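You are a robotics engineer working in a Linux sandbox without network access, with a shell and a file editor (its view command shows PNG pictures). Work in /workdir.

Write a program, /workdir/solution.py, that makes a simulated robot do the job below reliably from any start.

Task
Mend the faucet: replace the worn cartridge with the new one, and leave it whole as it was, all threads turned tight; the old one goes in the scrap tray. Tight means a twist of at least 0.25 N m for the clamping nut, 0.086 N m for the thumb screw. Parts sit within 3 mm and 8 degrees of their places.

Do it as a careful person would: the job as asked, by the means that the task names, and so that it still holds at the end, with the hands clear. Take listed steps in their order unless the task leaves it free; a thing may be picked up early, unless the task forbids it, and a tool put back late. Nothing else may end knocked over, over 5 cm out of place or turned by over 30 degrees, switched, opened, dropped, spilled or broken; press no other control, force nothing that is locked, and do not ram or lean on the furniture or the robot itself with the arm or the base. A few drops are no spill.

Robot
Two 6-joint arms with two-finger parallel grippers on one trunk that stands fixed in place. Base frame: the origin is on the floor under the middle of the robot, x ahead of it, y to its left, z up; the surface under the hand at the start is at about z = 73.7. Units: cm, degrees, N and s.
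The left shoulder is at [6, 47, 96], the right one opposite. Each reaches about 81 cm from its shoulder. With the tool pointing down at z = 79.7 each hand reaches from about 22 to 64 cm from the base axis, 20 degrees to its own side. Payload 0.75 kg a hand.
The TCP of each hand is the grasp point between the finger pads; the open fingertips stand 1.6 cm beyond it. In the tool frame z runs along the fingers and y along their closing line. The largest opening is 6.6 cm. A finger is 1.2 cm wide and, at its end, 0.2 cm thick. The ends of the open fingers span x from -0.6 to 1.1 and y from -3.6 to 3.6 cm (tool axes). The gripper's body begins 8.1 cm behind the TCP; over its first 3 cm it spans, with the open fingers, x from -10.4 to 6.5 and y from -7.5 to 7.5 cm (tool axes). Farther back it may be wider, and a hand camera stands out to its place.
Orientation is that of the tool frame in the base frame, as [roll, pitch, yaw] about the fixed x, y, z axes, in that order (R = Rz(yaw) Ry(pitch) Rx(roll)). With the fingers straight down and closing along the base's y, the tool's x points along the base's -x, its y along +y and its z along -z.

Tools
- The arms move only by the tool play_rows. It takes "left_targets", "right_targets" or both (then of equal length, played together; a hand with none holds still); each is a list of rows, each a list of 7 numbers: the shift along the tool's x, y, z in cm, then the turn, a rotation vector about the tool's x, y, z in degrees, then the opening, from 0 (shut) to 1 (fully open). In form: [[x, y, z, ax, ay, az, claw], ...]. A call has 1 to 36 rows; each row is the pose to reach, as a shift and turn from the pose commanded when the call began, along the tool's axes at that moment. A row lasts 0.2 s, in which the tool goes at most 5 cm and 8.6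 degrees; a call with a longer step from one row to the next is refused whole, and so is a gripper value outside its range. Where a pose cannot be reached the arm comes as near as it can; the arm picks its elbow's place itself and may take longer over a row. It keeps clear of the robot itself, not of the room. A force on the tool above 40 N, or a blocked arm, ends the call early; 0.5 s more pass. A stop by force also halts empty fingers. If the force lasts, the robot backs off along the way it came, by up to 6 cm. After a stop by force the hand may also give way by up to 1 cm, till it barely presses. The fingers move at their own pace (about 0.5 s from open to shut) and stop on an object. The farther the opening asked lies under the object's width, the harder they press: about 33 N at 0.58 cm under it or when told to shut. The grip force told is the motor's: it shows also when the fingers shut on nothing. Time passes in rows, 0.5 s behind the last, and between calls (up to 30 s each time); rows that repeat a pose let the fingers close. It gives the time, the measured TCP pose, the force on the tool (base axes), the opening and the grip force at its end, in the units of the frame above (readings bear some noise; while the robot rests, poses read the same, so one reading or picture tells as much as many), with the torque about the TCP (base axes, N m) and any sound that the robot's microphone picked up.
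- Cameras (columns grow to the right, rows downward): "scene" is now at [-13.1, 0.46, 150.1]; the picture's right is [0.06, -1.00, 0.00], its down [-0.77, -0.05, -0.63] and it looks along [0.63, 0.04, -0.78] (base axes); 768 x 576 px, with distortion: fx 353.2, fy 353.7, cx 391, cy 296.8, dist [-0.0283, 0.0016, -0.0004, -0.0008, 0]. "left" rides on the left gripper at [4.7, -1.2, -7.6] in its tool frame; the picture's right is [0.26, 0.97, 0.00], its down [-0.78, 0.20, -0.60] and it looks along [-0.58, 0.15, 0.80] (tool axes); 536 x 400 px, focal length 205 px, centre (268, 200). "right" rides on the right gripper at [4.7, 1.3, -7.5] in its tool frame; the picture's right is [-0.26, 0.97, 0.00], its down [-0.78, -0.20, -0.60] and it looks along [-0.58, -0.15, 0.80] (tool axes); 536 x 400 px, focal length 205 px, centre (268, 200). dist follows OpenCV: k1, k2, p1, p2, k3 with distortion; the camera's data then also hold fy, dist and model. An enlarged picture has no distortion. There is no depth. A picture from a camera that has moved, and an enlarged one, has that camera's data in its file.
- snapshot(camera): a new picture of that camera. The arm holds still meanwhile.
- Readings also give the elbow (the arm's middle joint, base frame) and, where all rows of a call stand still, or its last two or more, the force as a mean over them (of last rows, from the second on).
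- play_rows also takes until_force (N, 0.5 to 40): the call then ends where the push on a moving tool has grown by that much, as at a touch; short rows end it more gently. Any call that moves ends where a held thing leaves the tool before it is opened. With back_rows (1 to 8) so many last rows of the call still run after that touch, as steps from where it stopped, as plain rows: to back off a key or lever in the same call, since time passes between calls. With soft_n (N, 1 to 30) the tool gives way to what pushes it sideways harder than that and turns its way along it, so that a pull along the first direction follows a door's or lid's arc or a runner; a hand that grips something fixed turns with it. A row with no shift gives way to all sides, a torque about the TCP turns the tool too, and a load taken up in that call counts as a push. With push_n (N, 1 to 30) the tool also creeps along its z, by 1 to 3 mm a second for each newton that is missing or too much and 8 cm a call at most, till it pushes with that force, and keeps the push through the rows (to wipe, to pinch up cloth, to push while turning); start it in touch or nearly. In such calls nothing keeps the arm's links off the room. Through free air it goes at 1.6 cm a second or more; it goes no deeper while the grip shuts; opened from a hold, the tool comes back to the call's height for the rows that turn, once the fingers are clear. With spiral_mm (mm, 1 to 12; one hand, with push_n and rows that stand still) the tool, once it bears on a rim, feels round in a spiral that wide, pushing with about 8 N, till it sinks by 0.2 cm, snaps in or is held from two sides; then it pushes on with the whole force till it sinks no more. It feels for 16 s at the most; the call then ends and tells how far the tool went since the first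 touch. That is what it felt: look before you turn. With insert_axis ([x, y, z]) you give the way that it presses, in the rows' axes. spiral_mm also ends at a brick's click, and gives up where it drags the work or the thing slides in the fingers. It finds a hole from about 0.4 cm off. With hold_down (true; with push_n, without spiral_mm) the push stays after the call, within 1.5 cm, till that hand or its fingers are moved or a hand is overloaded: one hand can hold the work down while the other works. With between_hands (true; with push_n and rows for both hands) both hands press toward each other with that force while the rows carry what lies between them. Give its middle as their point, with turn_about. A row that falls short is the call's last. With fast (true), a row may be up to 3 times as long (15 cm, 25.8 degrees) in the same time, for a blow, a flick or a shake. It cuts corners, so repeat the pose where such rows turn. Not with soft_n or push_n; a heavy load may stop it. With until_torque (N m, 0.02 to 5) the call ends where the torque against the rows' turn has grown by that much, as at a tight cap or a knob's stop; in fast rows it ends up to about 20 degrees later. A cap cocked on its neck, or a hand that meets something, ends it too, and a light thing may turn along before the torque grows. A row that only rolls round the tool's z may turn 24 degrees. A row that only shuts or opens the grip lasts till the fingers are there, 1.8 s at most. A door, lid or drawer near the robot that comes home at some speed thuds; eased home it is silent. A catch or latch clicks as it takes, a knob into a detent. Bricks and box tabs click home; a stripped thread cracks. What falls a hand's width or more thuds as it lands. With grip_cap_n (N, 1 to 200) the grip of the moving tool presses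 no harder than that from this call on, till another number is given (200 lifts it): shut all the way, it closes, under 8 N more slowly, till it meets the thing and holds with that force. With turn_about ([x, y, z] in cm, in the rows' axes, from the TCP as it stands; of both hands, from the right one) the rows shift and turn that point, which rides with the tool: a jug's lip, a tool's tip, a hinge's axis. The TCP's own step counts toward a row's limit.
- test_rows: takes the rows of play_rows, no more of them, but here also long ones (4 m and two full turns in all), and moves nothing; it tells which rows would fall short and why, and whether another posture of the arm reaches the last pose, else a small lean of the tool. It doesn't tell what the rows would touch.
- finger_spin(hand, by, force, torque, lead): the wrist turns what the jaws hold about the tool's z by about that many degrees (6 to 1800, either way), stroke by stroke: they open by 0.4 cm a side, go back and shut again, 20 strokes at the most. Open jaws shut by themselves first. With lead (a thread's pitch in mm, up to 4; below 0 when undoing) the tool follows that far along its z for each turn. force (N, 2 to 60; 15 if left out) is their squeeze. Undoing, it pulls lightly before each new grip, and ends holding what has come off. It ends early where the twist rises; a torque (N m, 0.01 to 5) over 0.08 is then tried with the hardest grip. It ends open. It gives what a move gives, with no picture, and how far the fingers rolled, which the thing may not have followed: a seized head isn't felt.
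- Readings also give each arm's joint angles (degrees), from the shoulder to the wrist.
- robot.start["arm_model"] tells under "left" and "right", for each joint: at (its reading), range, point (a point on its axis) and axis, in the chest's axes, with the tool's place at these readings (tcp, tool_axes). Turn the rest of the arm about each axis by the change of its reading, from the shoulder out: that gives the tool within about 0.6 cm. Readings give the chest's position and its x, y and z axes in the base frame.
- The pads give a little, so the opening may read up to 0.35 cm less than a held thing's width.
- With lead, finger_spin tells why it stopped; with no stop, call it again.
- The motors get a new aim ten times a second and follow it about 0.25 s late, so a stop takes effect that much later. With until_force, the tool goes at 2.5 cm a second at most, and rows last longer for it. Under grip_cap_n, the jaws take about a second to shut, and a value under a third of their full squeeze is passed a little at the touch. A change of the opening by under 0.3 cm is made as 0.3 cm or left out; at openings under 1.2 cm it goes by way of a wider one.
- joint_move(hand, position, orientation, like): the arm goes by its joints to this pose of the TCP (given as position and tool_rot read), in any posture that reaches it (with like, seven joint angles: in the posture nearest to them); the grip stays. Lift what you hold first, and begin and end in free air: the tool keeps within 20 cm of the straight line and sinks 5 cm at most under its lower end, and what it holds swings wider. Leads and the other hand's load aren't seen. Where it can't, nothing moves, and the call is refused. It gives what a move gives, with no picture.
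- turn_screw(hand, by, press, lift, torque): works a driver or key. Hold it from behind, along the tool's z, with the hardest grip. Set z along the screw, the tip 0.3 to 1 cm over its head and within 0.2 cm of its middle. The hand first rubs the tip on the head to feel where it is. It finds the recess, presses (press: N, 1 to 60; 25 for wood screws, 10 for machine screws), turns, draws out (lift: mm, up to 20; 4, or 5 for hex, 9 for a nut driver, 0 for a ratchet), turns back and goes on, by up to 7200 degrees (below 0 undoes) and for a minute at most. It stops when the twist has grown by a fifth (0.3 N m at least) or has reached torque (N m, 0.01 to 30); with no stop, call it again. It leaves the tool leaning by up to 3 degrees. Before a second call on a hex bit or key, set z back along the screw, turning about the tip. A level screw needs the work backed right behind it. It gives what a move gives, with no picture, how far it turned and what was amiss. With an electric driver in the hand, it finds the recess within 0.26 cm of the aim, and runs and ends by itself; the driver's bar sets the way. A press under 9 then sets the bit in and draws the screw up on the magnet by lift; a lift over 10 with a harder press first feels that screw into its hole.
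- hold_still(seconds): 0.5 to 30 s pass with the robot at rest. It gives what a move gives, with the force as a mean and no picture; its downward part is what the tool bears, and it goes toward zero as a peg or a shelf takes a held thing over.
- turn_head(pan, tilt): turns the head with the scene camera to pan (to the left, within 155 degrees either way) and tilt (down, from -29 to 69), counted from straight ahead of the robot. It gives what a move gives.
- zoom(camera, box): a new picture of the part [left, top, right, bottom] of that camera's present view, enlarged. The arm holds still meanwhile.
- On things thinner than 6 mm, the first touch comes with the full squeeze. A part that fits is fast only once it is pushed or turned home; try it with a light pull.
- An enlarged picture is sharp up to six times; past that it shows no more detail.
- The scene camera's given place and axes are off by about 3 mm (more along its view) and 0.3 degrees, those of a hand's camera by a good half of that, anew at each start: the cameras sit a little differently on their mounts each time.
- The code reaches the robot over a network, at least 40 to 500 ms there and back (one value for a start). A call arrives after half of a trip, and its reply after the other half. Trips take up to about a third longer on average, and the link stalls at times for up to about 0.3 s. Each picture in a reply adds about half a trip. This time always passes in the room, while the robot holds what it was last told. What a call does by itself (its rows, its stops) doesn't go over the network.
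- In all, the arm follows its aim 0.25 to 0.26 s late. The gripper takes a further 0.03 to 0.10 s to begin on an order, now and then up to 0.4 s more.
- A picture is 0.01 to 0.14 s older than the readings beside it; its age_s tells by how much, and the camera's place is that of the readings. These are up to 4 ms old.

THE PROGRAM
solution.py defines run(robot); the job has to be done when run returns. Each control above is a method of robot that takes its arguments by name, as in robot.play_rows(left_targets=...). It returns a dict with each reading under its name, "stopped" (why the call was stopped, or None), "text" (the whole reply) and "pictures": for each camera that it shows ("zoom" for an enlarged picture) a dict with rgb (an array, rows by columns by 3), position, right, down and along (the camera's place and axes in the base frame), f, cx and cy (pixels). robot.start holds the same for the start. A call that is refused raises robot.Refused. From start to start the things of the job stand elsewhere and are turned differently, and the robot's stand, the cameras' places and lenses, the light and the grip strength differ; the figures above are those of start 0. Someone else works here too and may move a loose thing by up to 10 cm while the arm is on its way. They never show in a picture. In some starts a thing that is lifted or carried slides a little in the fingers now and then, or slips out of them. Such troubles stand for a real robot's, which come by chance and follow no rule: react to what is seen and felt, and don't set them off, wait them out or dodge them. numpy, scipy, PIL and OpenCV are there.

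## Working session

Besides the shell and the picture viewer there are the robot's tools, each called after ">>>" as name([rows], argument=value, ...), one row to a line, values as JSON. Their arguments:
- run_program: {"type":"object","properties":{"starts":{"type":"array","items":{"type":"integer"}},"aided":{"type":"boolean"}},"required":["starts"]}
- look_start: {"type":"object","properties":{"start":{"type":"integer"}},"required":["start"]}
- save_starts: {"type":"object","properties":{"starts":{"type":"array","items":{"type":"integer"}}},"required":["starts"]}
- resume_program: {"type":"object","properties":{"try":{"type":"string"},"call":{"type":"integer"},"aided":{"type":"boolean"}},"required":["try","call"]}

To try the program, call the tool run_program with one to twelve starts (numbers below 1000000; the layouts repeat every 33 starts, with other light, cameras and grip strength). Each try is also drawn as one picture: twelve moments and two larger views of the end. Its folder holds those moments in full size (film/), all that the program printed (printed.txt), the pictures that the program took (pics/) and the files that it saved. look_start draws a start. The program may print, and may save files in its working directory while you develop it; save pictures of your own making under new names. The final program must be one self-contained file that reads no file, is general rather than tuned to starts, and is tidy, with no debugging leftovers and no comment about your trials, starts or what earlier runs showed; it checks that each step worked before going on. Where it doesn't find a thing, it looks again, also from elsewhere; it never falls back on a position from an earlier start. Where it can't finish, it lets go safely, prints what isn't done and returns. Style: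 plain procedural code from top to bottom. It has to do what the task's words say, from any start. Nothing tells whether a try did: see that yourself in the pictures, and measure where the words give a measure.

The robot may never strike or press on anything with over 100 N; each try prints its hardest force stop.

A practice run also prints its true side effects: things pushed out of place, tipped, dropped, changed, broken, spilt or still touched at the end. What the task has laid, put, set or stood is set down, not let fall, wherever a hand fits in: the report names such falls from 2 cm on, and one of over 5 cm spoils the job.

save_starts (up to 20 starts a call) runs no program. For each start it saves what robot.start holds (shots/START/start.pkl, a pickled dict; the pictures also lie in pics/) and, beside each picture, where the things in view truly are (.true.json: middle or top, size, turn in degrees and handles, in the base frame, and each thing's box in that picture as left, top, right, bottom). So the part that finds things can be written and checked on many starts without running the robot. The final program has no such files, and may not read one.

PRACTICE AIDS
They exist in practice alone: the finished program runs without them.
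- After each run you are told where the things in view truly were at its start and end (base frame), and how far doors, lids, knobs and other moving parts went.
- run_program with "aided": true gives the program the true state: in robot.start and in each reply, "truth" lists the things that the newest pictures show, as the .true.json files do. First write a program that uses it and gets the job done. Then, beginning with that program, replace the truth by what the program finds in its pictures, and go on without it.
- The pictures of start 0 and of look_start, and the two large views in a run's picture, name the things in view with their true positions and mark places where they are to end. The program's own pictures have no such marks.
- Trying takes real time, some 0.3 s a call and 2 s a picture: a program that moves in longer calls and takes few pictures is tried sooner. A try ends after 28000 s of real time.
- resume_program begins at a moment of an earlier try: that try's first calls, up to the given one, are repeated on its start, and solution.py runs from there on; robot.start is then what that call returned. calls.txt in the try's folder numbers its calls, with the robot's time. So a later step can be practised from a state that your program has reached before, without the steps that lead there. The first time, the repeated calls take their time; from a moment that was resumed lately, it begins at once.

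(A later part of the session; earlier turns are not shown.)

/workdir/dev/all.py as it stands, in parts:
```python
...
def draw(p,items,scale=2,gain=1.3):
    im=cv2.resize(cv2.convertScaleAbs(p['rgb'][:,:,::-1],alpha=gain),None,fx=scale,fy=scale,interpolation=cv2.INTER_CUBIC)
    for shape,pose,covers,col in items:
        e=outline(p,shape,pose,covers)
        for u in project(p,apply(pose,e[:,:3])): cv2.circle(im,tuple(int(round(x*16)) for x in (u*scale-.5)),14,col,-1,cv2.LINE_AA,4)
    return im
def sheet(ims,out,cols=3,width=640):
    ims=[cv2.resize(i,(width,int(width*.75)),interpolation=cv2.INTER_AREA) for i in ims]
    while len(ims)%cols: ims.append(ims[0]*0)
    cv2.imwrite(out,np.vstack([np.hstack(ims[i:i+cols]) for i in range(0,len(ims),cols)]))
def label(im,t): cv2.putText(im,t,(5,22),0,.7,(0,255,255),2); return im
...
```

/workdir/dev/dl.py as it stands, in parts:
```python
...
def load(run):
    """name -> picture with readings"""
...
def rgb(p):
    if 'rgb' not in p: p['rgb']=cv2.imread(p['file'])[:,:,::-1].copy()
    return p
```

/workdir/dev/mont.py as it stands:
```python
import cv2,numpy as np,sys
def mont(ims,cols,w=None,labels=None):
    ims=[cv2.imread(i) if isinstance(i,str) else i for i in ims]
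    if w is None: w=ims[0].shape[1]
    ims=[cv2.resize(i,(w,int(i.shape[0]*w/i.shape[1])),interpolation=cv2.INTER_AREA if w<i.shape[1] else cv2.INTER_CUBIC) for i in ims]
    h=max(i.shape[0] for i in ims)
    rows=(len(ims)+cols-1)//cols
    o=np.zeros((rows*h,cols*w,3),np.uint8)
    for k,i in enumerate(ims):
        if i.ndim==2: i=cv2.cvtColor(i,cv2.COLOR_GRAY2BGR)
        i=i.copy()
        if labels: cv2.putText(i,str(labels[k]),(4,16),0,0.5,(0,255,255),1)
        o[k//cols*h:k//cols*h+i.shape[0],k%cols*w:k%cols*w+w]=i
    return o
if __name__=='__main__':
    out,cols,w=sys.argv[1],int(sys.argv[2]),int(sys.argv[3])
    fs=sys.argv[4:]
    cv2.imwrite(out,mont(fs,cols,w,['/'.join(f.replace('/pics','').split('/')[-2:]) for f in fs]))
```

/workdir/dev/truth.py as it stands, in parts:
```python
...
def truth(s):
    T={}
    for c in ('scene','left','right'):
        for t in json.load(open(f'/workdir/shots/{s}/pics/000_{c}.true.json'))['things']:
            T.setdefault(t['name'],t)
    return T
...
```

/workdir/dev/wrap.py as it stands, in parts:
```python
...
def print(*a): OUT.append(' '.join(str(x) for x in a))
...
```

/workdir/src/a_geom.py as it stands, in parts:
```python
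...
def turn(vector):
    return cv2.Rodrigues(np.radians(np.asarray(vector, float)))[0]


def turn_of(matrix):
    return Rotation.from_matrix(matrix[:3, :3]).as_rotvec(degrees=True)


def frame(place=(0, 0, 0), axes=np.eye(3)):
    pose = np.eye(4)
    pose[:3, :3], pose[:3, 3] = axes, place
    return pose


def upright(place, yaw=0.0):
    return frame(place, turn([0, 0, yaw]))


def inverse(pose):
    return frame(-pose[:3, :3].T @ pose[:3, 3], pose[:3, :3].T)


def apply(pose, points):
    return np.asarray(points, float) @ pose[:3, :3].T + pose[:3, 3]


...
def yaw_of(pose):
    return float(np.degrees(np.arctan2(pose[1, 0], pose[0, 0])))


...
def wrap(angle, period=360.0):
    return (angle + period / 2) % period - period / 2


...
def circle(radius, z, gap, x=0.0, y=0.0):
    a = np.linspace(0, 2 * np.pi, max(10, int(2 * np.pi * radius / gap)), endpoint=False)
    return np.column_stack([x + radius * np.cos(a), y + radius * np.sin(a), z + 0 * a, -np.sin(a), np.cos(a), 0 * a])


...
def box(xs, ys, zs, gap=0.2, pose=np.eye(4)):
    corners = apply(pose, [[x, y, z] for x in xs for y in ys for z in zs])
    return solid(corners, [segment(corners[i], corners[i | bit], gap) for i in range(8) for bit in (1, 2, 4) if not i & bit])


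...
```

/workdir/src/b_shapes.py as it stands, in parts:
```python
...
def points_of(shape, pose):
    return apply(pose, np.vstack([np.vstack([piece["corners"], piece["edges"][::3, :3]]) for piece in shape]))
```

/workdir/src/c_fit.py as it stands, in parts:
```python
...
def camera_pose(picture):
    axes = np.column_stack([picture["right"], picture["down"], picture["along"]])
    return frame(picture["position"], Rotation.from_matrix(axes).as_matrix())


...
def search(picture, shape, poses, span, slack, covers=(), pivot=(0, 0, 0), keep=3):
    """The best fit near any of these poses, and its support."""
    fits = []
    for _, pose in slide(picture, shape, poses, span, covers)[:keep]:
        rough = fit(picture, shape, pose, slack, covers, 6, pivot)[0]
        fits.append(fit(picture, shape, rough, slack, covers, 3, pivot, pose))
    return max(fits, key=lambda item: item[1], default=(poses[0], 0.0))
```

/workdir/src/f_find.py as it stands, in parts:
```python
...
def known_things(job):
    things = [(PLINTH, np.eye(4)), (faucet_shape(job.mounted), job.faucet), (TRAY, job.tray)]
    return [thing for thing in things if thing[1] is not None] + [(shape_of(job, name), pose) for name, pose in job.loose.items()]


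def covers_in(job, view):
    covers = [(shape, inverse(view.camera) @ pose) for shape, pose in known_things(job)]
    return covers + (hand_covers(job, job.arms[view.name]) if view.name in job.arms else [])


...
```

```bash
cd /workdir && cat src/g_plan.py src/h_steps.py
```

```text
# ---------------------------------------------------------------- choosing grips and ways

ROUND = ("nut", "dome", "screw")
TIP = {"worn cartridge": 4.6, "new cartridge": 4.6, "nut": 0.55, "dome": 0.7, "lever": 0.45, "screw": 0.25}  # fingertips over the foot
WIDTH = {"worn cartridge": 0.98, "new cartridge": 0.98, "nut": 4.42, "dome": 5.05, "lever": 3.8, "screw": 1.74}
LEANS = (0, 10, 18, 25, 32, 38, 44, 50)


def open_width(name):
    return min(WIDTH[name] + 2.2, FULL_WIDTH)


def grip_on(name, yaw, lean):
    """The tool's pose in the part's frame, with the middle of the pads on the part's axis."""
    height = TIP[name] + 0.6 * np.cos(np.radians(lean)) + 0.65 * abs(np.sin(np.radians(lean)))
    return pointing_down(UP * height, yaw, lean) @ frame([0, 0, -1])


def seat_of(job, name):
    return raised(job.faucet, SEAT[name])


def faucet_top(job):
    return points_of(faucet_shape(job.mounted), job.faucet)[:, 2].max()


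def obstacles(job):
    things = [(faucet_shape(job.mounted), job.faucet), *job.fixtures, *[(shape_of(job, name), pose) for name, pose in job.loose.items()]]
    return np.vstack([points_of(shape, pose) for shape, pose in things])


def clearance(shape, pose, points):
    local = apply(inverse(pose), points)
    return min((local @ piece["planes"][:, :3].T + piece["planes"][:, 3]).max(axis=1).min() for piece in shape if piece["planes"] is not None)


def strain(job, arm, hand, tool, points, rise):
    """How awkward it is to work at this pose and to rise from it; infinite where that can't be done."""
    if not (reaches(arm, tool) and reaches(arm, raised(tool, rise))):
        return np.inf
    room = min(clearance(hand, raised(tool, height), points) for height in (0, rise / 2, rise))
    if room < 0.1 or apply(tool, np.vstack([piece["corners"] for piece in hand[2:]]))[:, 2].min() < job.faucet[2, 3] + 0.5:
        return np.inf
    angles = angles_for(arm, tool)
    return (angles[5] / 110) ** 4 + (angles[3] / 45) ** 2 + (180 - tilt_of(tool)) / 20 + 1 / (room + 0.3) + 20 / angles[2]


def rise_from(job, name, pose):
    """How far the hand rises straight up from a part's place: over the faucet's top where it sits on the faucet."""
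    return 22.4 - SEAT[name] - TIP[name] if length((pose - job.faucet)[:2, 3]) < 1 else 6.0


def plan_grip(job, arm, name, source, targets):
    """The easiest grip to take a part from source to one of the targets, as (strain, grip, target)."""
    yaws = range(0, 360, 90) if "cartridge" in name else range(0, 360, 20)
    if name == "lever":
        yaws = [side + a for side in (0, 180) for a in range(-45, 46, 15)]
    hand, points, best = hand_shape(open_width(name)), obstacles(job), (np.inf, None, None)
    for lean in LEANS:
        for yaw in yaws:
            grip = grip_on(name, yaw, lean)
            first = strain(job, arm, hand, source @ grip, points, rise_from(job, name, source)) if best[0] > lean / 10 else np.inf
            for target in targets if first + lean / 20 < best[0] else ():
                total = first + strain(job, arm, hand, target @ grip, points, rise_from(job, name, target))
                best = min(best, (total, grip, target), key=lambda item: item[0])
    return best


def plan_strokes(job, arm, name):
    """The least lean that leaves the hand room to turn a threaded part, and the yaws between which it can go."""
    seat, hand, points = seat_of(job, name), hand_shape(open_width(name)), obstacles(job)
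    middle = heading_to(arm, seat[:3, 3]) - yaw_of(seat)
    choices = []
    for lean in LEANS:
        if strain(job, arm, hand, seat @ grip_on(name, middle, lean), points, rise_from(job, name, seat)) < np.inf:
            ends = [middle, middle]
            for end, way in enumerate((-5, 5)):
                while abs(ends[end] - middle) < 88 and strain(job, arm, hand, seat @ grip_on(name, ends[end] + way, lean), points, 1.5) < np.inf:
                    ends[end] += way
            choices.append((lean, *ends))
    return max(choices, key=lambda item: min(item[2] - item[1], 100) - item[0], default=None)


def travel(job, arm, goal):
    """Rise over the faucet's top, swing across and come down to the goal."""
    start = tool_pose(arm)
    below = 1.9 if not arm.held else start[2, 3] - points_of(SHAPE[arm.held], start @ arm.hold)[:, 2].min()
    level = faucet_top(job) + below + 1.5
    ends = []
    for pose in (start, goal):
        pose = raised(pose, max(level - pose[2, 3], 0))
        inward = np.r_[arm.shoulder[:2] - pose[:2, 3], 0]
        while angles_for(arm, pose)[2] < 12:
            pose = frame(0.3 * inward / length(inward)) @ pose
        ends.append(pose)
    first, last = (angles_for(arm, pose) for pose in ends)
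    count = int(max(length((ends[1] - ends[0])[:3, 3]) / 3, abs(last - first).max() / 12)) + 2
    across = [true_pose(arm, first + (last - first) * share, arm.errors) for share in (1 - np.cos(np.linspace(0, np.pi, count + 1)[1:])) / 2]
    across = [raised(pose, max(level - pose[2, 3], 0)) for pose in across]
    return follow(arm, between(start, ends[0], 3, 10) + across + between(ends[1], goal, 3, 10))


# ---------------------------------------------------------------- handling the parts

PITCH = {"nut": 0.15, "screw": 0.07}
ENTRY = {"new cartridge": 1.96, "nut": 2.1, "dome": 2.8, "lever": 1.95}  # over its seat, a part first meets a narrow fit


def height_over(arm, pose):
    return (tool_pose(arm) @ arm.hold - pose)[2, 3]


def grasp(arm, name, pose, force=200):
    set_grip(arm, 0, force)
    arm.held, arm.hold = name, inverse(tool_pose(arm)) @ pose
    show(arm, "grasp " + name)  # dev
    return abs(arm.width - WIDTH[name] + 0.1) < 0.35


def release(arm):
    move(arm, tool_pose(arm), push=0)
    set_grip(arm, open_width(arm.held))
    arm.held = None


def light_step(arm):
    """How far past a touch the hand may be sent down for it to bear on with some 6 N."""
    return float(np.clip(6 * np.radians(leverage(arm, arm.angles) ** 2 / STIFFNESS).sum(), 0.25, 0.7))


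def work_down(arm, target, twist, push=0):
    """Let the held part down by one step toward the target, twisting it to and fro; gives how far it sank."""
    before = height_over(arm, target)
    goal = raised(target, before - light_step(arm))
    path = between(tool_pose(arm), goal @ inverse(arm.hold), 0.3, 5)
    if twist:
        path += [goal @ upright(0, twist * a) @ inverse(arm.hold) for a in (0.6, 1, 0.4, -0.4, -1, -0.4, 0.4, 0.7, 0, -0.5, 0)]
    follow(arm, path, push)
    print("      down", twist, push, (tool_pose(arm) @ arm.hold - target)[:3, 3], TRUTH.get(TRUE_NAME[arm.held], {}).get("centre"))  # dev
    return before - height_over(arm, target)


def lower(arm, target, floor, twist=0):
    """Let the held part down till it bears on something or is only floor cm over the target."""
    while height_over(arm, target) > floor:
        if work_down(arm, target, 0) < 0.3 * light_step(arm) and (not twist or work_down(arm, target, twist) < 0.12):
            break


def reach_mounted(job, arm, name, grip):
    tool = seat_of(job, name) @ grip
    set_grip(arm, FULL_WIDTH)
    above = raised(tool, max(faucet_top(job) + 1.2 - seat_of(job, name)[2, 3] - TIP[name], 2))
    travel(job, arm, above)
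    sight(job, arm)
    settle(arm, above, 0.2)
    move(arm, tool, 1.0)
    settle(arm, tool, 0.12)


def swivel(arm, seat, name, lean, first, last, push=None, rate=20):
    count = int(np.ceil(abs(last - first) / (rate if lean == 0 else min(rate, 8))))
    return follow(arm, [seat @ grip_on(name, yaw, lean) for yaw in np.linspace(first, last, count + 1)[1:]], push)


def unscrew(job, arm, name):
    lean, low, high = plan_strokes(job, arm, name)
    print("strokes", name, lean, low, high)  # dev
    reach_mounted(job, arm, name, grip_on(name, low, lean))
    turns = 0
    while turns < 8:
        seat = raised(seat_of(job, name), min(turns, 3.4) * PITCH[name])
        grasp(arm, name, seat)
        turns += (high - low) / 360
        seat = raised(seat_of(job, name), min(turns, 3.4) * PITCH[name])
        swivel(arm, seat, name, lean, low, high, 0, 15)
        show(arm, "turned %.2f" % turns); tr(TRUE_NAME[name])  # dev
        if turns > 3.2:
            before = tool_pose(arm)
            move(arm, raised(before, 0.7), 0.3, push=0)
            rise = (tool_pose(arm) - before)[2, 3]
            show(arm, "pulled %.2f" % rise); tr(TRUE_NAME[name])  # dev
            if rise > 0.3:
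                return seat @ grip_on(name, high, lean)
        release(arm)
        swivel(arm, seat, name, lean, high, low)
        settle(arm, seat @ grip_on(name, low, lean), 0.15)


def lift_off(job, arm, name):
    """Draw the held part straight up off the faucet."""
    start = tool_pose(arm)
    job.mounted.remove(name)
    for pull in (0, 6, 12, 18, 24):
        move(arm, raised(start, 0.9), 0.3, push=-pull)
        show(arm, "pull %d" % pull); tr(TRUE_NAME[name])  # dev
        if (tool_pose(arm) - start)[2, 3] > 0.45:
            break
    move(arm, raised(start, faucet_top(job) + 1.2 - (start @ arm.hold)[2, 3]), 0.6, push=0)
    check_hold(job, arm)
    tr(TRUE_NAME[name])  # dev


def set_down(job, arm, target):
    name = arm.held
    travel(job, arm, raised(target, 2.5) @ inverse(arm.hold))
    check_hold(job, arm)
    move(arm, raised(target, 0.9) @ inverse(arm.hold), 0.8)
    lower(arm, target, -2)
    pose = tool_pose(arm) @ arm.hold
    job.loose[name] = upright(pose[:3, 3], yaw_of(pose))
    release(arm)
    print("set down", name, pose[:3, 3]); tr(TRUE_NAME[name])  # dev
    move(arm, raised(tool_pose(arm), 4), 1.0)


def pick_up(job, arm, name, grip):
    set_grip(arm, FULL_WIDTH)
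    travel(job, arm, raised(job.loose[name] @ grip, 5.5))
    look_at_loose(job, arm, name, 70)
    set_grip(arm, open_width(name))
    settle(arm, raised(job.loose[name] @ grip, 4), 0.25)
    move(arm, raised(job.loose[name] @ grip, 0.5), 1.0)
    look_at_loose(job, arm, name, 30)
    settle(arm, job.loose[name] @ grip, 0.12)
    grasp(arm, name, job.loose.pop(name))
    move(arm, raised(tool_pose(arm), 3), 0.8, push=0)
    check_hold(job, arm)
    tr(TRUE_NAME[name])  # dev


def insert(job, arm, target, rest):
    """Bring the held part down onto the faucet, till it is at most rest cm over its seat."""
    name = arm.held
    travel(job, arm, raised(target, faucet_top(job) + 1.0 - target[2, 3]) @ inverse(arm.hold))
    check_hold(job, arm)
    settle(arm, raised(target, faucet_top(job) + 0.6 - target[2, 3]) @ inverse(arm.hold), 0.15)
    for attempt in range(9):
        aside = frame(0.13 * np.sqrt(max(attempt - 1, 0)) * turn([0, 0, 137.5 * attempt])[0]) @ target
        settle(arm, raised(aside, ENTRY[name] + 0.45) @ inverse(arm.hold))
        lower(arm, aside, rest - 0.15, 10 if name in ROUND else 6)
        height = height_over(arm, target)
        print("   insert", name, attempt, "%.2f" % height); tr(TRUE_NAME[name])  # dev
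        check_hold(job, arm)
        if height_over(arm, target) < rest:
            return True
        move(arm, raised(aside, ENTRY[name] + 0.45) @ inverse(arm.hold), 0.5, push=0)
    return False
```

```bash
cd /workdir && for f in dev/wrap.py dev/common.py dev/mk.py dev/all.py dev/fits.py dev/x5.py dev/x6.py dev/x7.py; do echo "#### $f"; cat $f; done; ls runs; python3 -c "
import json
print(json.dumps(json.load(open('/workdir/start0/pics/000_scene.true.json')),indent=None)[:3000])" 2>&1 | head -20; ls start0/pics shots/0 shots/0/pics
```

```text
#### dev/wrap.py

# ================= dev wrapper
import pickle, time, base64, traceback
np.set_printoptions(precision=2, suppress=True, linewidth=200)
LOG = []; TRACE = []; TRUTH = {}; CHECK = {}
import builtins
OUT = []
def print(*a): OUT.append(' '.join(str(x) for x in a))
def tell(*a): print(*a); builtins.print(*a)
class Logged:
    def __init__(s, robot):
        s._r = robot; s.start = robot.start; s.Refused = robot.Refused; s.last = robot.start
        for t in robot.start.get('truth') or []: TRUTH[t['name']] = t
    def __getattr__(s, name):
        def f(**kw):
            r = getattr(s._r, name)(**kw)
            for t in r.get('truth') or []: TRUTH[t['name']] = t
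            if 'left_position' in r: s.last = r
            LOG.append((name, kw, {k: v for k, v in r.items() if k != 'pictures'}, {c: {k: v for k, v in p.items() if k != 'rgb'} for c, p in r.get('pictures', {}).items()}))
            if r.get('stopped') or 'heard' in r.get('text', ''):
                print('   [%d] %s' % (len(LOG) + BASE, name), (r.get('stopped') or '')[:90], [l for l in r['text'].split('\n') if 'heard' in l])
            return r
        return f
def tr(*names):
    for n in names:
        t = TRUTH.get(n)
        if t: print('     true', n, t['centre'], t.get('yaw'), t.get('tilt'), t.get('foot_top_z'))
def show(arm, tag=''):
    r = arm.robot.last; T = tool_pose(arm)
    print('[%d]' % (len(LOG) + BASE), tag, 't', r['t'], T[:3, 3], 'z', T[:3, 2][:2] * 57.3, 'yaw %.1f' % wrap(yaw_of(T) + 180), 'F', r.get(arm.side + '_mean force', r[arm.side + '_force']), 'T', r[arm.side + '_torque'], 'w', arm.width, r[arm.side + '_grasp_force'])
FITS = []
def keep(p, shape, pose, covers, tag):
    e = outline(p, shape, pose, covers)
    FITS.append((len(LOG), tag, project(p, apply(pose, e[:, :3])).astype(np.float32), pose))
def checkpoint(job, tag=''):
    arms = job.arms.values(); rob = job.robot
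    for a in [job, *arms]: a.robot = None
    views = [a.view for a in arms]
    for a in arms: a.view = None
    CHECK[len(LOG) + BASE] = pickle.dumps(job)
    for a, v in zip(arms, views): a.view = v
    for a in [job, *arms]: a.robot = rob
    print('== checkpoint', len(LOG) + BASE, tag)
def restore(robot):
    job = pickle.loads(base64.b64decode(STATE))
    for a in [job, *job.arms.values()]: a.robot = robot
    for a in job.arms.values(): a.view = dict(rgb=np.zeros((400, 536, 3)), f=205, cx=268, cy=200)
    return job
def run(robot):
    LOG.clear(); OUT.clear(); TRACE.clear(); TRUTH.clear(); CHECK.clear(); FITS.clear(); t0 = time.time()
    try: main(Logged(robot))
    except Exception: tell(traceback.format_exc()[-900:])
    finally:
        pickle.dump(LOG, open('log.pkl', 'wb')); pickle.dump(FITS, open('fits.pkl', 'wb')); pickle.dump(TRACE, open('trace.pkl', 'wb')); pickle.dump(CHECK, open('check.pkl', 'wb'))
        open('dev.txt', 'w').write('\n'.join(OUT) + '\n')
        tell('calls', len(LOG), 'pictures', sum(len(l[3]) for l in LOG), 'real %.0f s' % (time.time() - t0))
#### dev/common.py
TRUE_NAME = {'screw': 'thumb screw', 'lever': 'faucet lever', 'dome': 'dome shroud', 'nut': 'clamping nut', 'worn cartridge': 'worn cartridge', 'new cartridge': 'new cartridge'}
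def true_faucet():
    d = TRUTH['dome shroud']
    return upright([*d['centre'][:2], d['foot_top_z'][0] - 13.4], d['yaw'] + 90)
def true_loose(n):
    d = TRUTH[n]
    return upright([*d['centre'][:2], d['foot_top_z'][0]], d['yaw'] + 90)
#### dev/mk.py
"""python3 dev/mk.py dev/xN.py [try call]  -> solution.py"""
import sys,glob,pickle,base64
src=''.join(open(f).read() for f in sorted(glob.glob('/workdir/src/*.py')))
src=src.replace('def run(robot):','def real_run(robot):')
src+=open('/workdir/dev/wrap.py').read()
if len(sys.argv)>2:
    c=int(sys.argv[3]); src+='BASE=%d\nSTATE=%r\n'%(c,base64.b64encode(pickle.load(open('/workdir/runs/%s/check.pkl'%sys.argv[2],'rb'))[c]))
else: src+='BASE=0\n'
src+=open('/workdir/dev/common.py').read()+open(sys.argv[1]).read()
open('/workdir/solution.py','w').write(src)
compile(src,'s','exec')
#### dev/all.py
import glob,sys
sys.path.insert(0,'/workdir/dev')
TRACE=[]
for f in sorted(glob.glob('/workdir/src/*.py')): exec(compile(open(f).read(),f,'exec'))
from dl import load,rgb
from truth import truth,start
import pickle,time,os
from mont import mont
def draw(p,items,scale=2,gain=1.3):
    im=cv2.resize(cv2.convertScaleAbs(p['rgb'][:,:,::-1],alpha=gain),None,fx=scale,fy=scale,interpolation=cv2.INTER_CUBIC)
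    for shape,pose,covers,col in items:
        e=outline(p,shape,pose,covers)
        for u in project(p,apply(pose,e[:,:3])): cv2.circle(im,tuple(int(round(x*16)) for x in (u*scale-.5)),14,col,-1,cv2.LINE_AA,4)
    return im
def sheet(ims,out,cols=3,width=640):
    ims=[cv2.resize(i,(width,int(width*.75)),interpolation=cv2.INTER_AREA) for i in ims]
    while len(ims)%cols: ims.append(ims[0]*0)
    cv2.imwrite(out,np.vstack([np.hstack(ims[i:i+cols]) for i in range(0,len(ims),cols)]))
def label(im,t): cv2.putText(im,t,(5,22),0,.7,(0,255,255),2); return im
def readpose(r,h): return frame(r[h+'_position'],Rotation.from_euler('xyz',r[h+'_tool_rot'],degrees=True).as_matrix())
#### dev/fits.py
"""python3 dev/fits.py run [filter] [first] [count] -> tmp/a.png"""
exec(open('/workdir/dev/all.py').read())
run=sys.argv[1]; P={p['call']:p for p in load(run).values()}; ims=[]
import re
Fs=[f for f in pickle.load(open(f'/workdir/runs/{run}/fits.pkl','rb')) if re.search(sys.argv[2] if len(sys.argv)>2 else '','%d %s'%f[:2])]
a=int(sys.argv[3]) if len(sys.argv)>3 else 0; n=int(sys.argv[4]) if len(sys.argv)>4 else 12
for c,tag,U,pose in Fs[a:][:n]:
    c=max(k for k in P if k<=c)
    im=cv2.convertScaleAbs(cv2.imread(P[c]['file']),alpha=1.3); im=cv2.resize(im,None,fx=2,fy=2)
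    for u in U: cv2.circle(im,tuple(int(round(x*16)) for x in (u*2-.5)),22,(0,255,0),-1,cv2.LINE_AA,4)
    cv2.putText(im,'%d %s'%(c,tag),(5,40),0,1.4,(0,255,255),3); ims.append(im)
print(len(Fs)); sheet(ims,'/workdir/tmp/a.png',min(4,len(ims)),440 if len(ims)>3 else 600)
#### dev/x5.py
def main(robot):
    L, R = make_arm(robot, 'left'), make_arm(robot, 'right')
    job = SimpleNamespace(robot=robot, arms={'left': L, 'right': R}, mounted=['worn cartridge', 'nut', 'dome', 'lever', 'screw'], loose={}, fixtures=[([box((0, 19), (-60, 60), (74, 83), 0.5)], np.eye(4))], screw_in_lever=True)
    swing_to(R, pointing_down([30, -45, 112])); swing_to(L, pointing_down([32, 45, 110]))
    robot.snapshot(camera='scene')
    job.faucet = F = true_faucet(); job.loose['new cartridge'] = true_loose('new cartridge')
    lean, low, high = plan_strokes(job, L, 'screw')
    travel(job, L, raised(seat_of(job, 'screw') @ grip_on('screw', (low + high) / 2, lean), 4)); sight(job, L)
    travel(job, L, raised(seat_of(job, 'screw') @ grip_on('screw', high, lean), 2.5)); sight(job, L)
    tool = unscrew(job, L, 'screw')
    move(L, raised(tool, -.1), .3, push=0); release(L); tr('thumb screw')
    spots = {'lever': (10, 21), 'dome': (10, 31), 'nut': (0, 31), 'worn cartridge': (-8, 31)}
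    for name in ('lever', 'dome', 'nut', 'worn cartridge'):
        targets = [F @ upright([*spots[name], 0], a) for a in ((0,) if name == 'lever' else range(0, 360, 45))]
        if name == 'nut':
            unscrew(job, L, name)
            target = min(targets, key=lambda t: strain(job, L, hand_shape(6.6), t @ inverse(L.hold), obstacles(job), 6))
        else:
            t0 = time.time(); c, grip, target = plan_grip(job, L, name, seat_of(job, name), targets); print('plan', c, time.time() - t0)
            reach_mounted(job, L, name, grip); grasp(L, name, seat_of(job, name))
        if name == 'lever': job.mounted.remove('screw')
        lift_off(job, L, name)
        set_down(job, L, target)
    checkpoint(job, 'stripped')
    name = 'new cartridge'
    c, grip, target = plan_grip(job, L, name, job.loose[name], [seat_of(job, name)]); print('plan', c, grip)
    pick_up(job, L, name, grip)
    checkpoint(job, 'cartridge held')
    insert(job, L, target, 0.3); release(L); job.mounted.append(name); tr(name)
    name = 'nut'
    lean, low, high = plan_strokes(job, L, name)
    c, grip, target = plan_grip(job, L, name, job.loose[name], [seat_of(job, name) @ upright(0, a) for a in range(0, 360, 45)])
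    pick_up(job, L, name, grip)
    checkpoint(job, 'nut held')
    insert(job, L, target, 0.7)
    checkpoint(job, 'nut on')
    print(L.errors)
#### dev/x6.py
def main(robot):
    job = restore(robot); L = job.arms['left']
    name = 'new cartridge'; target = seat_of(job, name)
    insert(job, L, target, 1.3)
    for push in (0, 0, 3, 6, 10, 14, 18, 22):
        work_down(L, target, 5, push); show(L); tr(name)
        if height_over(L, target) < 0.1: break
    check_hold(job, L); release(L); job.mounted.append(name); tr(name)
    name = 'nut'
    lean, low, high = plan_strokes(job, L, name)
    c, grip, target = plan_grip(job, L, name, job.loose[name], [seat_of(job, name) @ upright(0, a) for a in range(0, 360, 45)])
    pick_up(job, L, name, grip)
    insert(job, L, target, 0.7); release(L)
    seat = raised(seat_of(job, name), .5)
    move(L, seat @ grip_on(name, high, lean)); settle(L, seat @ grip_on(name, high, lean), .15)
    checkpoint(job, 'nut on')
    for i in range(9):
        grasp(L, name, seat, 8)
        seat = raised(seat_of(job, name), max(0, .5 - .075 * (i + 1)))
        swivel(L, seat, name, lean, high, low, 3, 15); show(L, 'in %d' % i); tr('clamping nut', 'new cartridge')
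        release(L); swivel(L, seat, name, lean, low, high); settle(L, seat @ grip_on(name, high, lean), .15)
    checkpoint(job, 'nut snug')
    y = high
    for f in (5, 8, 12, 16, 22, 200):
        grasp(L, name, seat, f)
        for k in range(3):
            swivel(L, seat, name, lean, y, y - (2, 4, 12)[k], 0, 3); y -= (2, 4, 12)[k]; show(L, 'tight %d' % f)
        tr('clamping nut'); release(L)
#### dev/x7.py
def main(robot):
    L, R = make_arm(robot, 'left'), make_arm(robot, 'right')
    job = SimpleNamespace(robot=robot, arms={'left': L, 'right': R}, mounted=['worn cartridge', 'nut', 'dome', 'lever', 'screw'], loose={}, tray=None, faucet=None, screw_in_lever=True)
    swing_to(R, pointing_down([30, -47, 110])); swing_to(L, pointing_down([30, 47, 110]))
    t0 = time.time()
    view = scene_view(job, 10)
    job.faucet = F = find_faucet(job, view); T = true_faucet(); t1 = time.time()
    map_table(job, view)
    job.tray = find_tray(job, view)
    c = find_part(job, view, 'new cartridge', F[:3, 3]); W = T @ inverse(F)
    tell('faucet', (F - T)[:3, 3], '%.1f' % (yaw_of(F) - yaw_of(T)), 'tray', None if job.tray is None else (W @ job.tray)[:2, 3] - TRUTH['scrap tray']['centre'][:2],
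         'cart', None if c is None else ((W @ c - true_loose('new cartridge'))[:3, 3], round(wrap(yaw_of(c) - yaw_of(true_loose('new cartridge'))))), '%.0f %.0f' % (t1 - t0, time.time() - t1))
    checkpoint(job)
003_start0
007_start0
008_start0
009_start0
010_start0
011_start0
012_start0
012_start1
012_start7
013_start0
014_start0
015_start0
016_start0
017_start0
018_start0
018_start1
018_start13
018_start7
019_start1
019_start13
020_start1
021_start1
021_start13
021_start7
022_start0
022_start13
022_start7
023_start13
024_start16
024_start25
024_start28
024_start3
024_start4
024_start58
Traceback (most recent call last):
  File "<string>", line 3, in <module>
    print(json.dumps(json.load(open('/workdir/start0/pics/000_scene.true.json')),indent=None)[:3000])
                               ~~~~^^^^^^^^^^^^^^^^^^^^^^^^^^^^^^^^^^^^^^^^^^^^
FileNotFoundError: [Errno 2] No such file or directory: '/workdir/start0/pics/000_scene.true.json'
shots/0:
pics
start.pkl

shots/0/pics:
000_left.json
000_left.png
000_left.true.json
000_right.json
000_right.png
000_right.true.json
000_scene.json
000_scene.png
000_scene.true.json

start0/pics:
000_left.json
000_left.png
000_right.json
000_right.png
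000_scene.json
000_scene.png
```

View /workdir/start0/pics/000_scene.png

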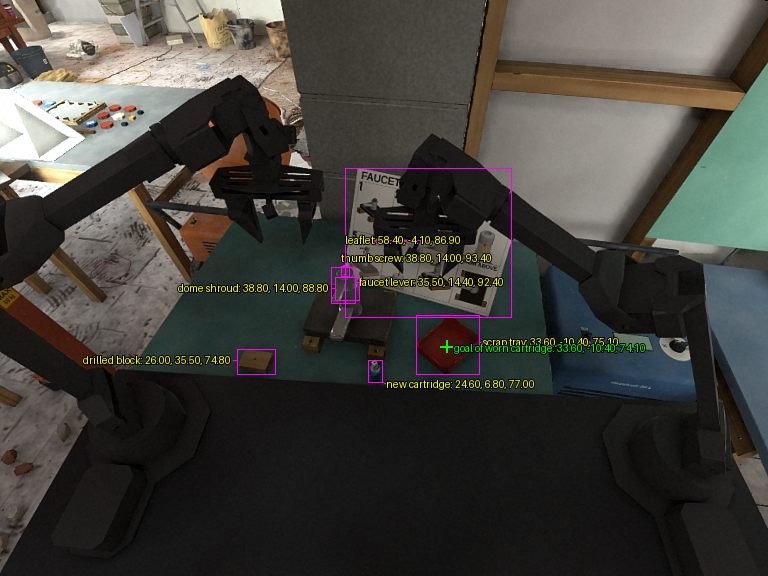

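```bash
cd /workdir && python3 -c "
import json
for t in json.load(open('/workdir/shots/0/pics/000_scene.true.json')) if isinstance(json.load(open('/workdir/shots/0/pics/000_scene.true.json')),list) else json.load(open('/workdir/shots/0/pics/000_scene.true.json')).items(): print(t)" | cut -c1-1500; cat dev/truth.py dev/dl.py; cat runs/024_start3/dev.txt | cut -c1-250; ls runs/024_start3 runs/024_start3/pics
```

```text
('time_s', 0.0)
('things', [{'name': 'new cartridge', 'centre': [24.6, 6.8, 77.0], 'size': [3.6, 3.0, 6.6], 'yaw': -55.0, 'tilt': 0, 'foot_top_z': [73.7, 80.3], 'box': [368, 360, 382, 382]}, {'name': 'faucet lever', 'centre': [35.5, 14.4, 92.4], 'size': [3.8, 10.4, 3.1], 'yaw': -96.0, 'tilt': 0, 'foot_top_z': [90.8, 94.0], 'box': [331, 267, 355, 303]}, {'name': 'dome shroud', 'centre': [38.8, 14.0, 88.8], 'size': [5.0, 5.0, 3.5], 'yaw': -96.0, 'tilt': 0, 'foot_top_z': [87.1, 90.6], 'box': [335, 277, 359, 300]}, {'name': 'thumb screw', 'centre': [38.8, 14.0, 93.4], 'size': [1.8, 1.8, 2.5], 'yaw': -96.0, 'tilt': 0, 'foot_top_z': [92.1, 94.6], 'box': [341, 266, 349, 276]}, {'name': 'scrap', 'top': [33.6, -10.4, 74.1], 'size': [12.4, 9.4], 'yaw': 138.0}, {'name': 'scrap tray', 'centre': [33.6, -10.4, 75.1], 'size': [13.0, 10.0, 2.8], 'yaw': 138.0, 'tilt': 0, 'foot_top_z': [73.7, 76.5], 'box': [416, 315, 479, 374]}, {'name': 'leaflet', 'centre': [58.4, -4.1, 86.9], 'size': [42.0, 19.3, 26.5], 'yaw': -107.0, 'tilt': 0, 'foot_top_z': [73.7, 100.2], 'box': [345, 168, 511, 317]}, {'name': 'drilled block', 'centre': [26.0, 35.5, 74.8], 'size': [7.0, 4.5, 2.2], 'yaw': -96.0, 'tilt': 0, 'foot_top_z': [73.7, 75.9], 'box': [237, 349, 275, 374]}])
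import json,glob,pickle,sys
def truth(s):
    T={}
    for c in ('scene','left','right'):
        for t in json.load(open(f'/workdir/shots/{s}/pics/000_{c}.true.json'))['things']:
            T.setdefault(t['name'],t)
    return T
def start(s): return pickle.load(open(f'/workdir/shots/{s}/start.pkl','rb'))
if __name__=='__main__':
  for s in range(33):
    T=truth(s); d=start(s)
    print(s,d['left_position'],d['right_position'],d['head pan, tilt'],d['pictures']['scene']['position'])
    for k,t in sorted(T.items()):
        if k=='scrap': continue
        print('    ',k,t.get('centre',t.get('top')),t['size'],t['yaw'],t.get('foot_top_z'))
import glob,pickle,json,os,sys,cv2,numpy as np
sys.path.insert(0,'/workdir/dev')
from mont import mont
np.set_printoptions(precision=2,suppress=True,linewidth=200)
def load(run):
    """name -> picture with readings"""
    run=run if run.startswith('/') else '/workdir/runs/'+run
    L=pickle.load(open(run+'/log.pkl','rb')); out=[];last=None;truth={}
    for i,(name,kw,r,pics) in enumerate(L):
        if 'left_position' in r: last=r
        for t in r.get('truth',[]) or []: truth[t['name']]=t
        for c,p in pics.items(): out.append(dict(p,cam=kw.get('camera'),read=last,truth=dict(truth),call=i+1))
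    files=[f for f in sorted(glob.glob(run+'/pics/*.png'),key=lambda f:int(os.path.basename(f).split('_')[0]))][-len(out):]
    res={}
    for f,p in zip(files,out):
        p['file']=f; res[int(os.path.basename(f).split('_')[0])]=p
    return res
def rgb(p):
    if 'rgb' not in p: p['rgb']=cv2.imread(p['file'])[:,:,::-1].copy()
    return p
faucet 0.36 0.23
faucet 0.34 0.61
tray 160
   spots [(0.39, array([26.5 , -1.5 , 73.12])), (0.51, array([ 79.5 , -21.  ,  73.12])), (0.43, array([ 69.  , -26.  ,  73.12])), (0.42, array([ 72.5 , -29.5 ,  73.12]))]
   match new cartridge 0.73 [27.44 -1.66 72.76]
Traceback (most recent call last):
  File "solution.py", line 1014, in run
    try: main(Logged(robot))
         ~~~~^^^^^^^^^^^^^^^
  File "solution.py", line 1038, in main
    tell('faucet', (F - T)[:3, 3], '%.1f' % (yaw_of(F) - yaw_of(T)), 'tray', None if job.tray is None else (W @ job.tray)[:2, 3] - TRUTH['scrap tray']['centre'][:2],
                                                                                                                                   ~~~~~^^^^^^^^^^^^^^
KeyError: 'scrap tray'

runs/024_start3:
calls.txt
check.pkl
dev.txt
film
film.png
fits.pkl
log.pkl
pics
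printed.txt
solution.py
trace.pkl

runs/024_start3/pics:
000_left.json
000_left.png
000_right.json
000_right.png
000_scene.json
000_scene.png
005_scene.json
005_scene.png
006_zoom.json
006_zoom.png
007_zoom.json
007_zoom.png
008_zoom.json
008_zoom.png
009_zoom.json
009_zoom.png
```

```bash
cd /workdir && cat > dev/maps.py <<'E'
"""python3 dev/maps.py runs... -> tmp/a.png : bare map and clutter"""
exec(open('/workdir/dev/all.py').read())
ims=[]
for run in sys.argv[1:]:
    C=pickle.load(open(f'/workdir/runs/{run}/check.pkl','rb')); job=pickle.loads(C[max(C)])
    im=np.zeros(job.bare.shape+(3,),np.uint8); im[job.bare]=(0,110,0)
    im=cv2.resize(im,None,fx=2,fy=2,interpolation=0)
    def px(p): return (int((p[1]+70)*4),int((p[0]-12)*4))
    for p in job.clutter: cv2.circle(im,px(p),1,(int(255-9*(p[2]-73.7)),80,int(9*(p[2]-73.7))),-1)
    for sh,po in known_things(job):
        for p in points_of(sh,po): cv2.circle(im,px(p),0,(255,255,255),-1)
    im=im[::-1,::-1].copy(); label(im,run)
    z=cv2.imread(sorted(glob.glob(f'/workdir/runs/{run}/pics/*zoom.png'))[0]); z=cv2.resize(z,(int(im.shape[0]*4/3),im.shape[0]))
    ims.append(np.hstack([im,z]))
    print(job.arms['left'].links, job.arms['left'].limits, len(job.clutter)) if run==sys.argv[1] else 0
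if len(ims)%2: ims.append(ims[0]*0)
cv2.imwrite('/workdir/tmp/a.png',np.vstack([np.hstack(ims[i:i+2]) for i in range(0,len(ims),2)]))
E
python3 dev/maps.py 024_start3 024_start4 024_start16 024_start25 024_start28 024_start58 2>&1 | tail -5
```

```text
Traceback (most recent call last):
  File "/workdir/dev/maps.py", line 5, in <module>
    C=pickle.load(open(f'/workdir/runs/{run}/check.pkl','rb')); job=pickle.loads(C[max(C)])
                                                                                   ~~~^^^
ValueError: max() iterable argument is empty
```

```bash
cd /workdir && python3 dev/maps.py 024_start4 024_start16 024_start25 024_start58 2>&1 | tail -5
```

```text
[30.59 30.   19.98] [[-174.94 -182.83   -9.19 -175.06 -105.02 -175.  ]
 [ 175.06   -8.83  166.81  174.94  125.98  175.  ]] 2025
```

View /workdir/tmp/a.png

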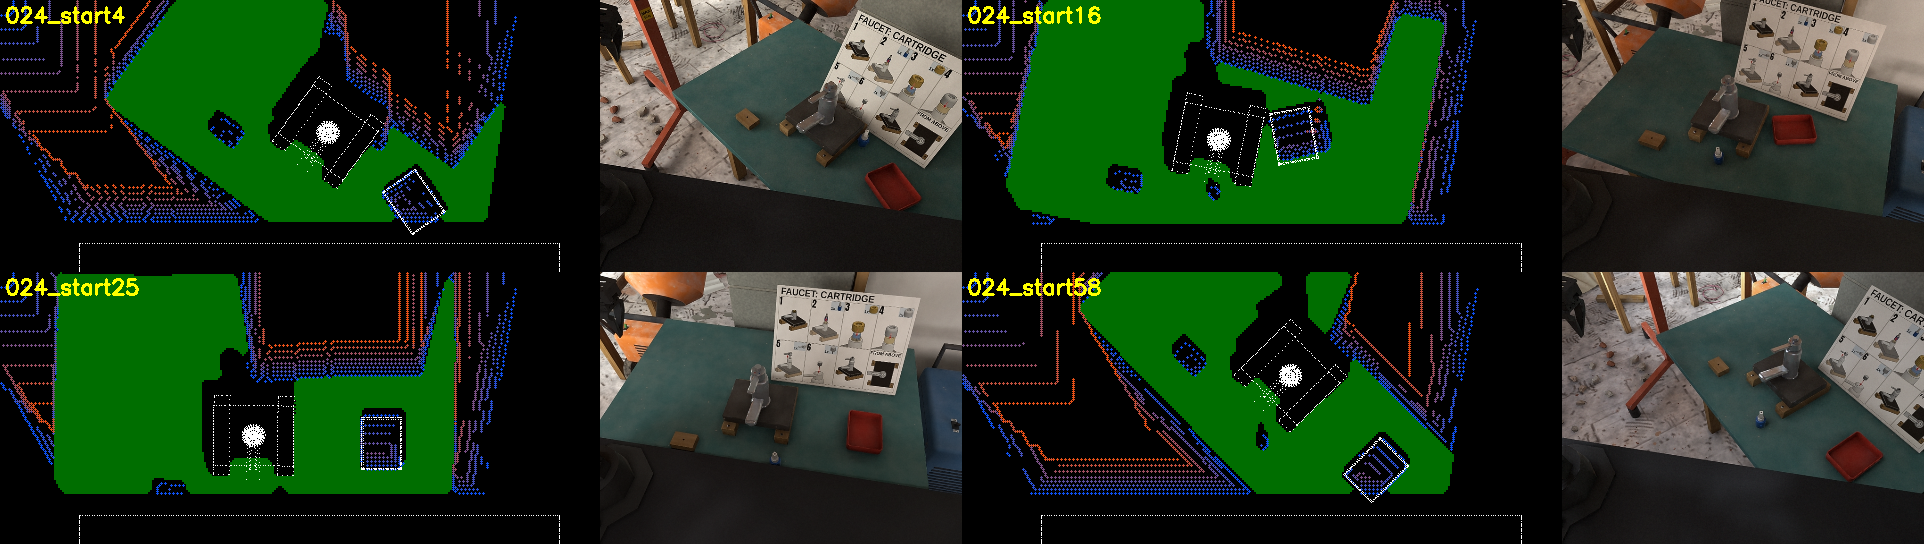

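```bash
cd /workdir && cat > dev/e7.py <<'E'
exec(open('/workdir/dev/all.py').read())
rows=[]
for s in range(66):
    T=truth(s)
    if 'leaflet' not in T or 'dome shroud' not in T: continue
    d=T['dome shroud']; F=upright([*d['centre'][:2], d['foot_top_z'][0] - 13.4], d['yaw'] + 90); l=T['leaflet']
    rows.append([s,*apply(inverse(F),l['centre']),*l['size'],wrap(l['yaw']-d['yaw'])])
rows=np.array(rows); print(rows.min(0),rows.max(0),sep='\n')
LEAFLET = [box((0, 0.1), (-21, 21), (0, 29.7), 1, frame(axes=turn([0, 27, 0])))]
ims=[]
for s in (4,16,25,58):
    run='024_start%d'%s
    C=pickle.load(open(f'/workdir/runs/{run}/check.pkl','rb')); job=pickle.loads(C[max(C)])
    P=load(run); p=rgb([q for q in P.values() if 'zoom' in q['file']][0])
    view=SimpleNamespace(name='scene',picture=p,camera=camera_pose(p)); back=inverse(view.camera)
    t0=time.time()
    poses = [back @ job.faucet @ upright([x, y, 0], yaw) for x in (12, 20, 28) for y in range(-30, 31, 10) for yaw in range(-24, 25, 2)]
    cov=covers_in(job, view)
    pose, support = search(view.picture, LEAFLET, poses, 40, [5,5,5,3,3,3], cov)
    W=view.camera@pose; l=p['truth']['leaflet']
    print(s,'%.2f'%support,apply(inverse(W),l['centre']),W[2,3]-job.faucet[2,3],wrap(yaw_of(W)-l['yaw']-90),turn_of(inverse(upright(0,yaw_of(W)))@W),time.time()-t0)
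    ims.append(draw(p,[(LEAFLET,pose,cov,(0,0,255))],1))
sheet(ims,'tmp/a.png',4,480)
E
python3 dev/e7.py
```

```text
[  0.    19.5  -24.42  13.2   42.    19.3   26.5  -13.  ]
[65.   26.89 -9.55 13.3  42.   19.3  26.5   6.  ]Traceback (most recent call last):
  File "/workdir/dev/e7.py", line 20, in <module>
    W=view.camera@pose; l=p['truth']['leaflet']
                          ~~~~~~~~~~^^^^^^^^^^^
KeyError: 'leaflet'
```

View /workdir/tmp/a.png

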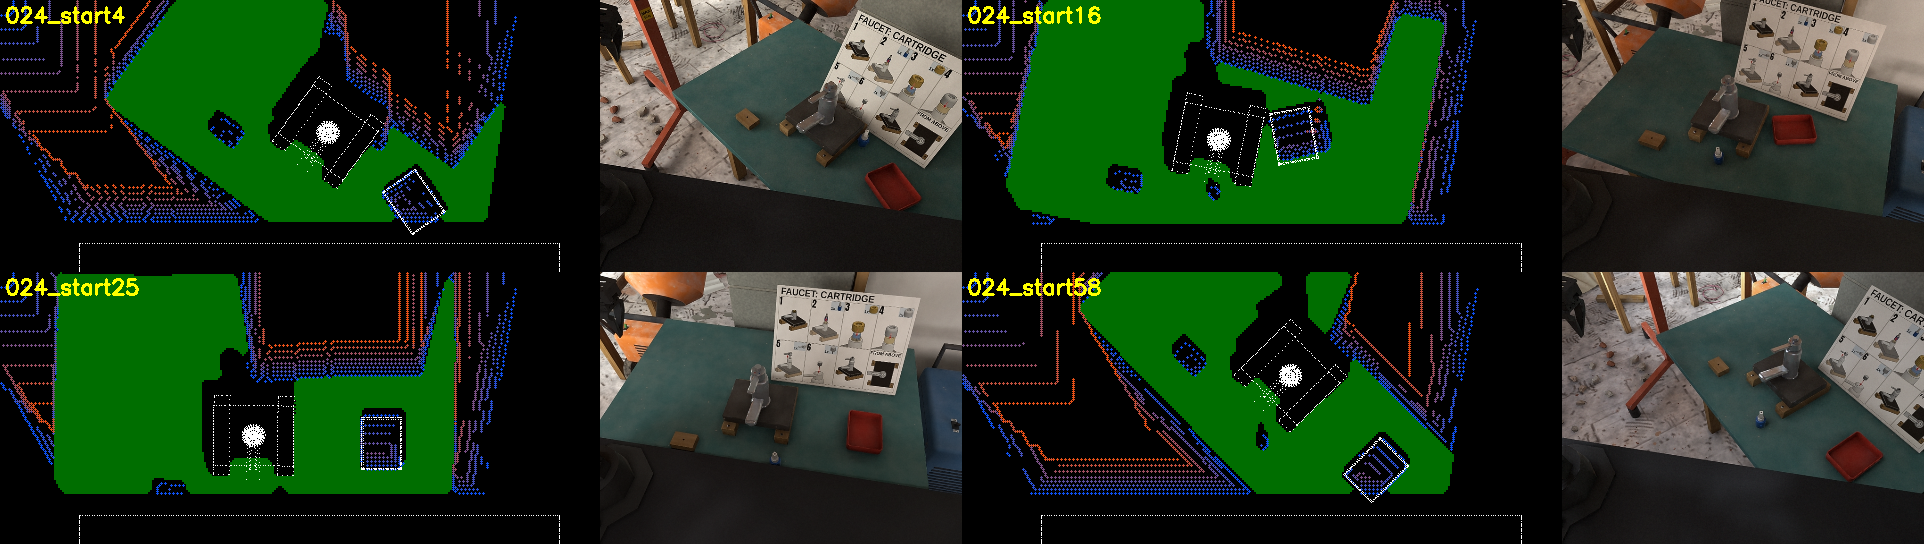

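```bash
cd /workdir && sed -i "s/l=p\['truth'\]\['leaflet'\]/l=truth(s)['leaflet']/" dev/e7.py && python3 dev/e7.py
```

```text
[  0.    19.5  -24.42  13.2   42.    19.3   26.5  -13.  ]
[65.   26.89 -9.55 13.3  42.   19.3  26.5   6.  ]
4 0.92 [ 7.92 -0.07 13.24] 0.48707542412284965 2.457113126873253 [ 1.52  1.69 -0.02] 1.661275863647461Traceback (most recent call last):
  File "/workdir/dev/e7.py", line 20, in <module>
    W=view.camera@pose; l=truth(s)['leaflet']
                          ~~~~~~~~^^^^^^^^^^^
KeyError: 'leaflet'
```

```bash
cd /workdir && python3 - <<'E'
s=open('dev/e7.py').read()
s=s.replace("l=truth(s)['leaflet']","l=truth(s).get('leaflet',dict(centre=[0,0,0],yaw=0))")
s=s.replace("    W=view.camera@pose;","    W=view.camera@pose; print(support,W[:3,3],yaw_of(W)); pose,support=search(view.picture, LEAFLET, [back@upright([*W[:2,3],job.faucet[2,3]],yaw_of(W)+a) for a in range(-4,5)], 12, [3,3,0.3,0.3,1,3], cov)\n    W=view.camera@pose;")
open('dev/e7.py','w').write(s)
E
python3 dev/e7.py
```

```text
[  0.    19.5  -24.42  13.2   42.    19.3   26.5  -13.  ]
[65.   26.89 -9.55 13.3  42.   19.3  26.5   6.  ]
0.9218867371673864 [ 50.32 -16.67  73.51] -32.54288687312674
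4 0.86 [ 8.18 -0.07 12.97] 0.46015229125993073 0.445844262837511 [ 0.21 -0.32  0.  ] 1.7412109375
0.7893723126909505 [60.06 -2.02 74.51] -13.246962479307426
16 0.77 [-56.38 -15.24 -74.95] 0.06392812628355671 -106.36852609371056 [ 0.11  0.84 -0.  ] 1.767946720123291
0.8842866764665569 [53.6  -4.13 74.14] -4.081538443541142
25 0.77 [ 8.93  0.16 13.07] 0.401832726143752 0.5341377724118388 [-0.01 -0.42 -0.  ] 1.844310998916626
0.9321900295231637 [ 47.99 -27.2   74.9 ] -43.10863256357755
58 0.89 [10.3   0.89 12.2 ] 1.5296440285195416 1.1458509451097427 [ 0.68  0.87 -0.01] 1.6370108127593994
```

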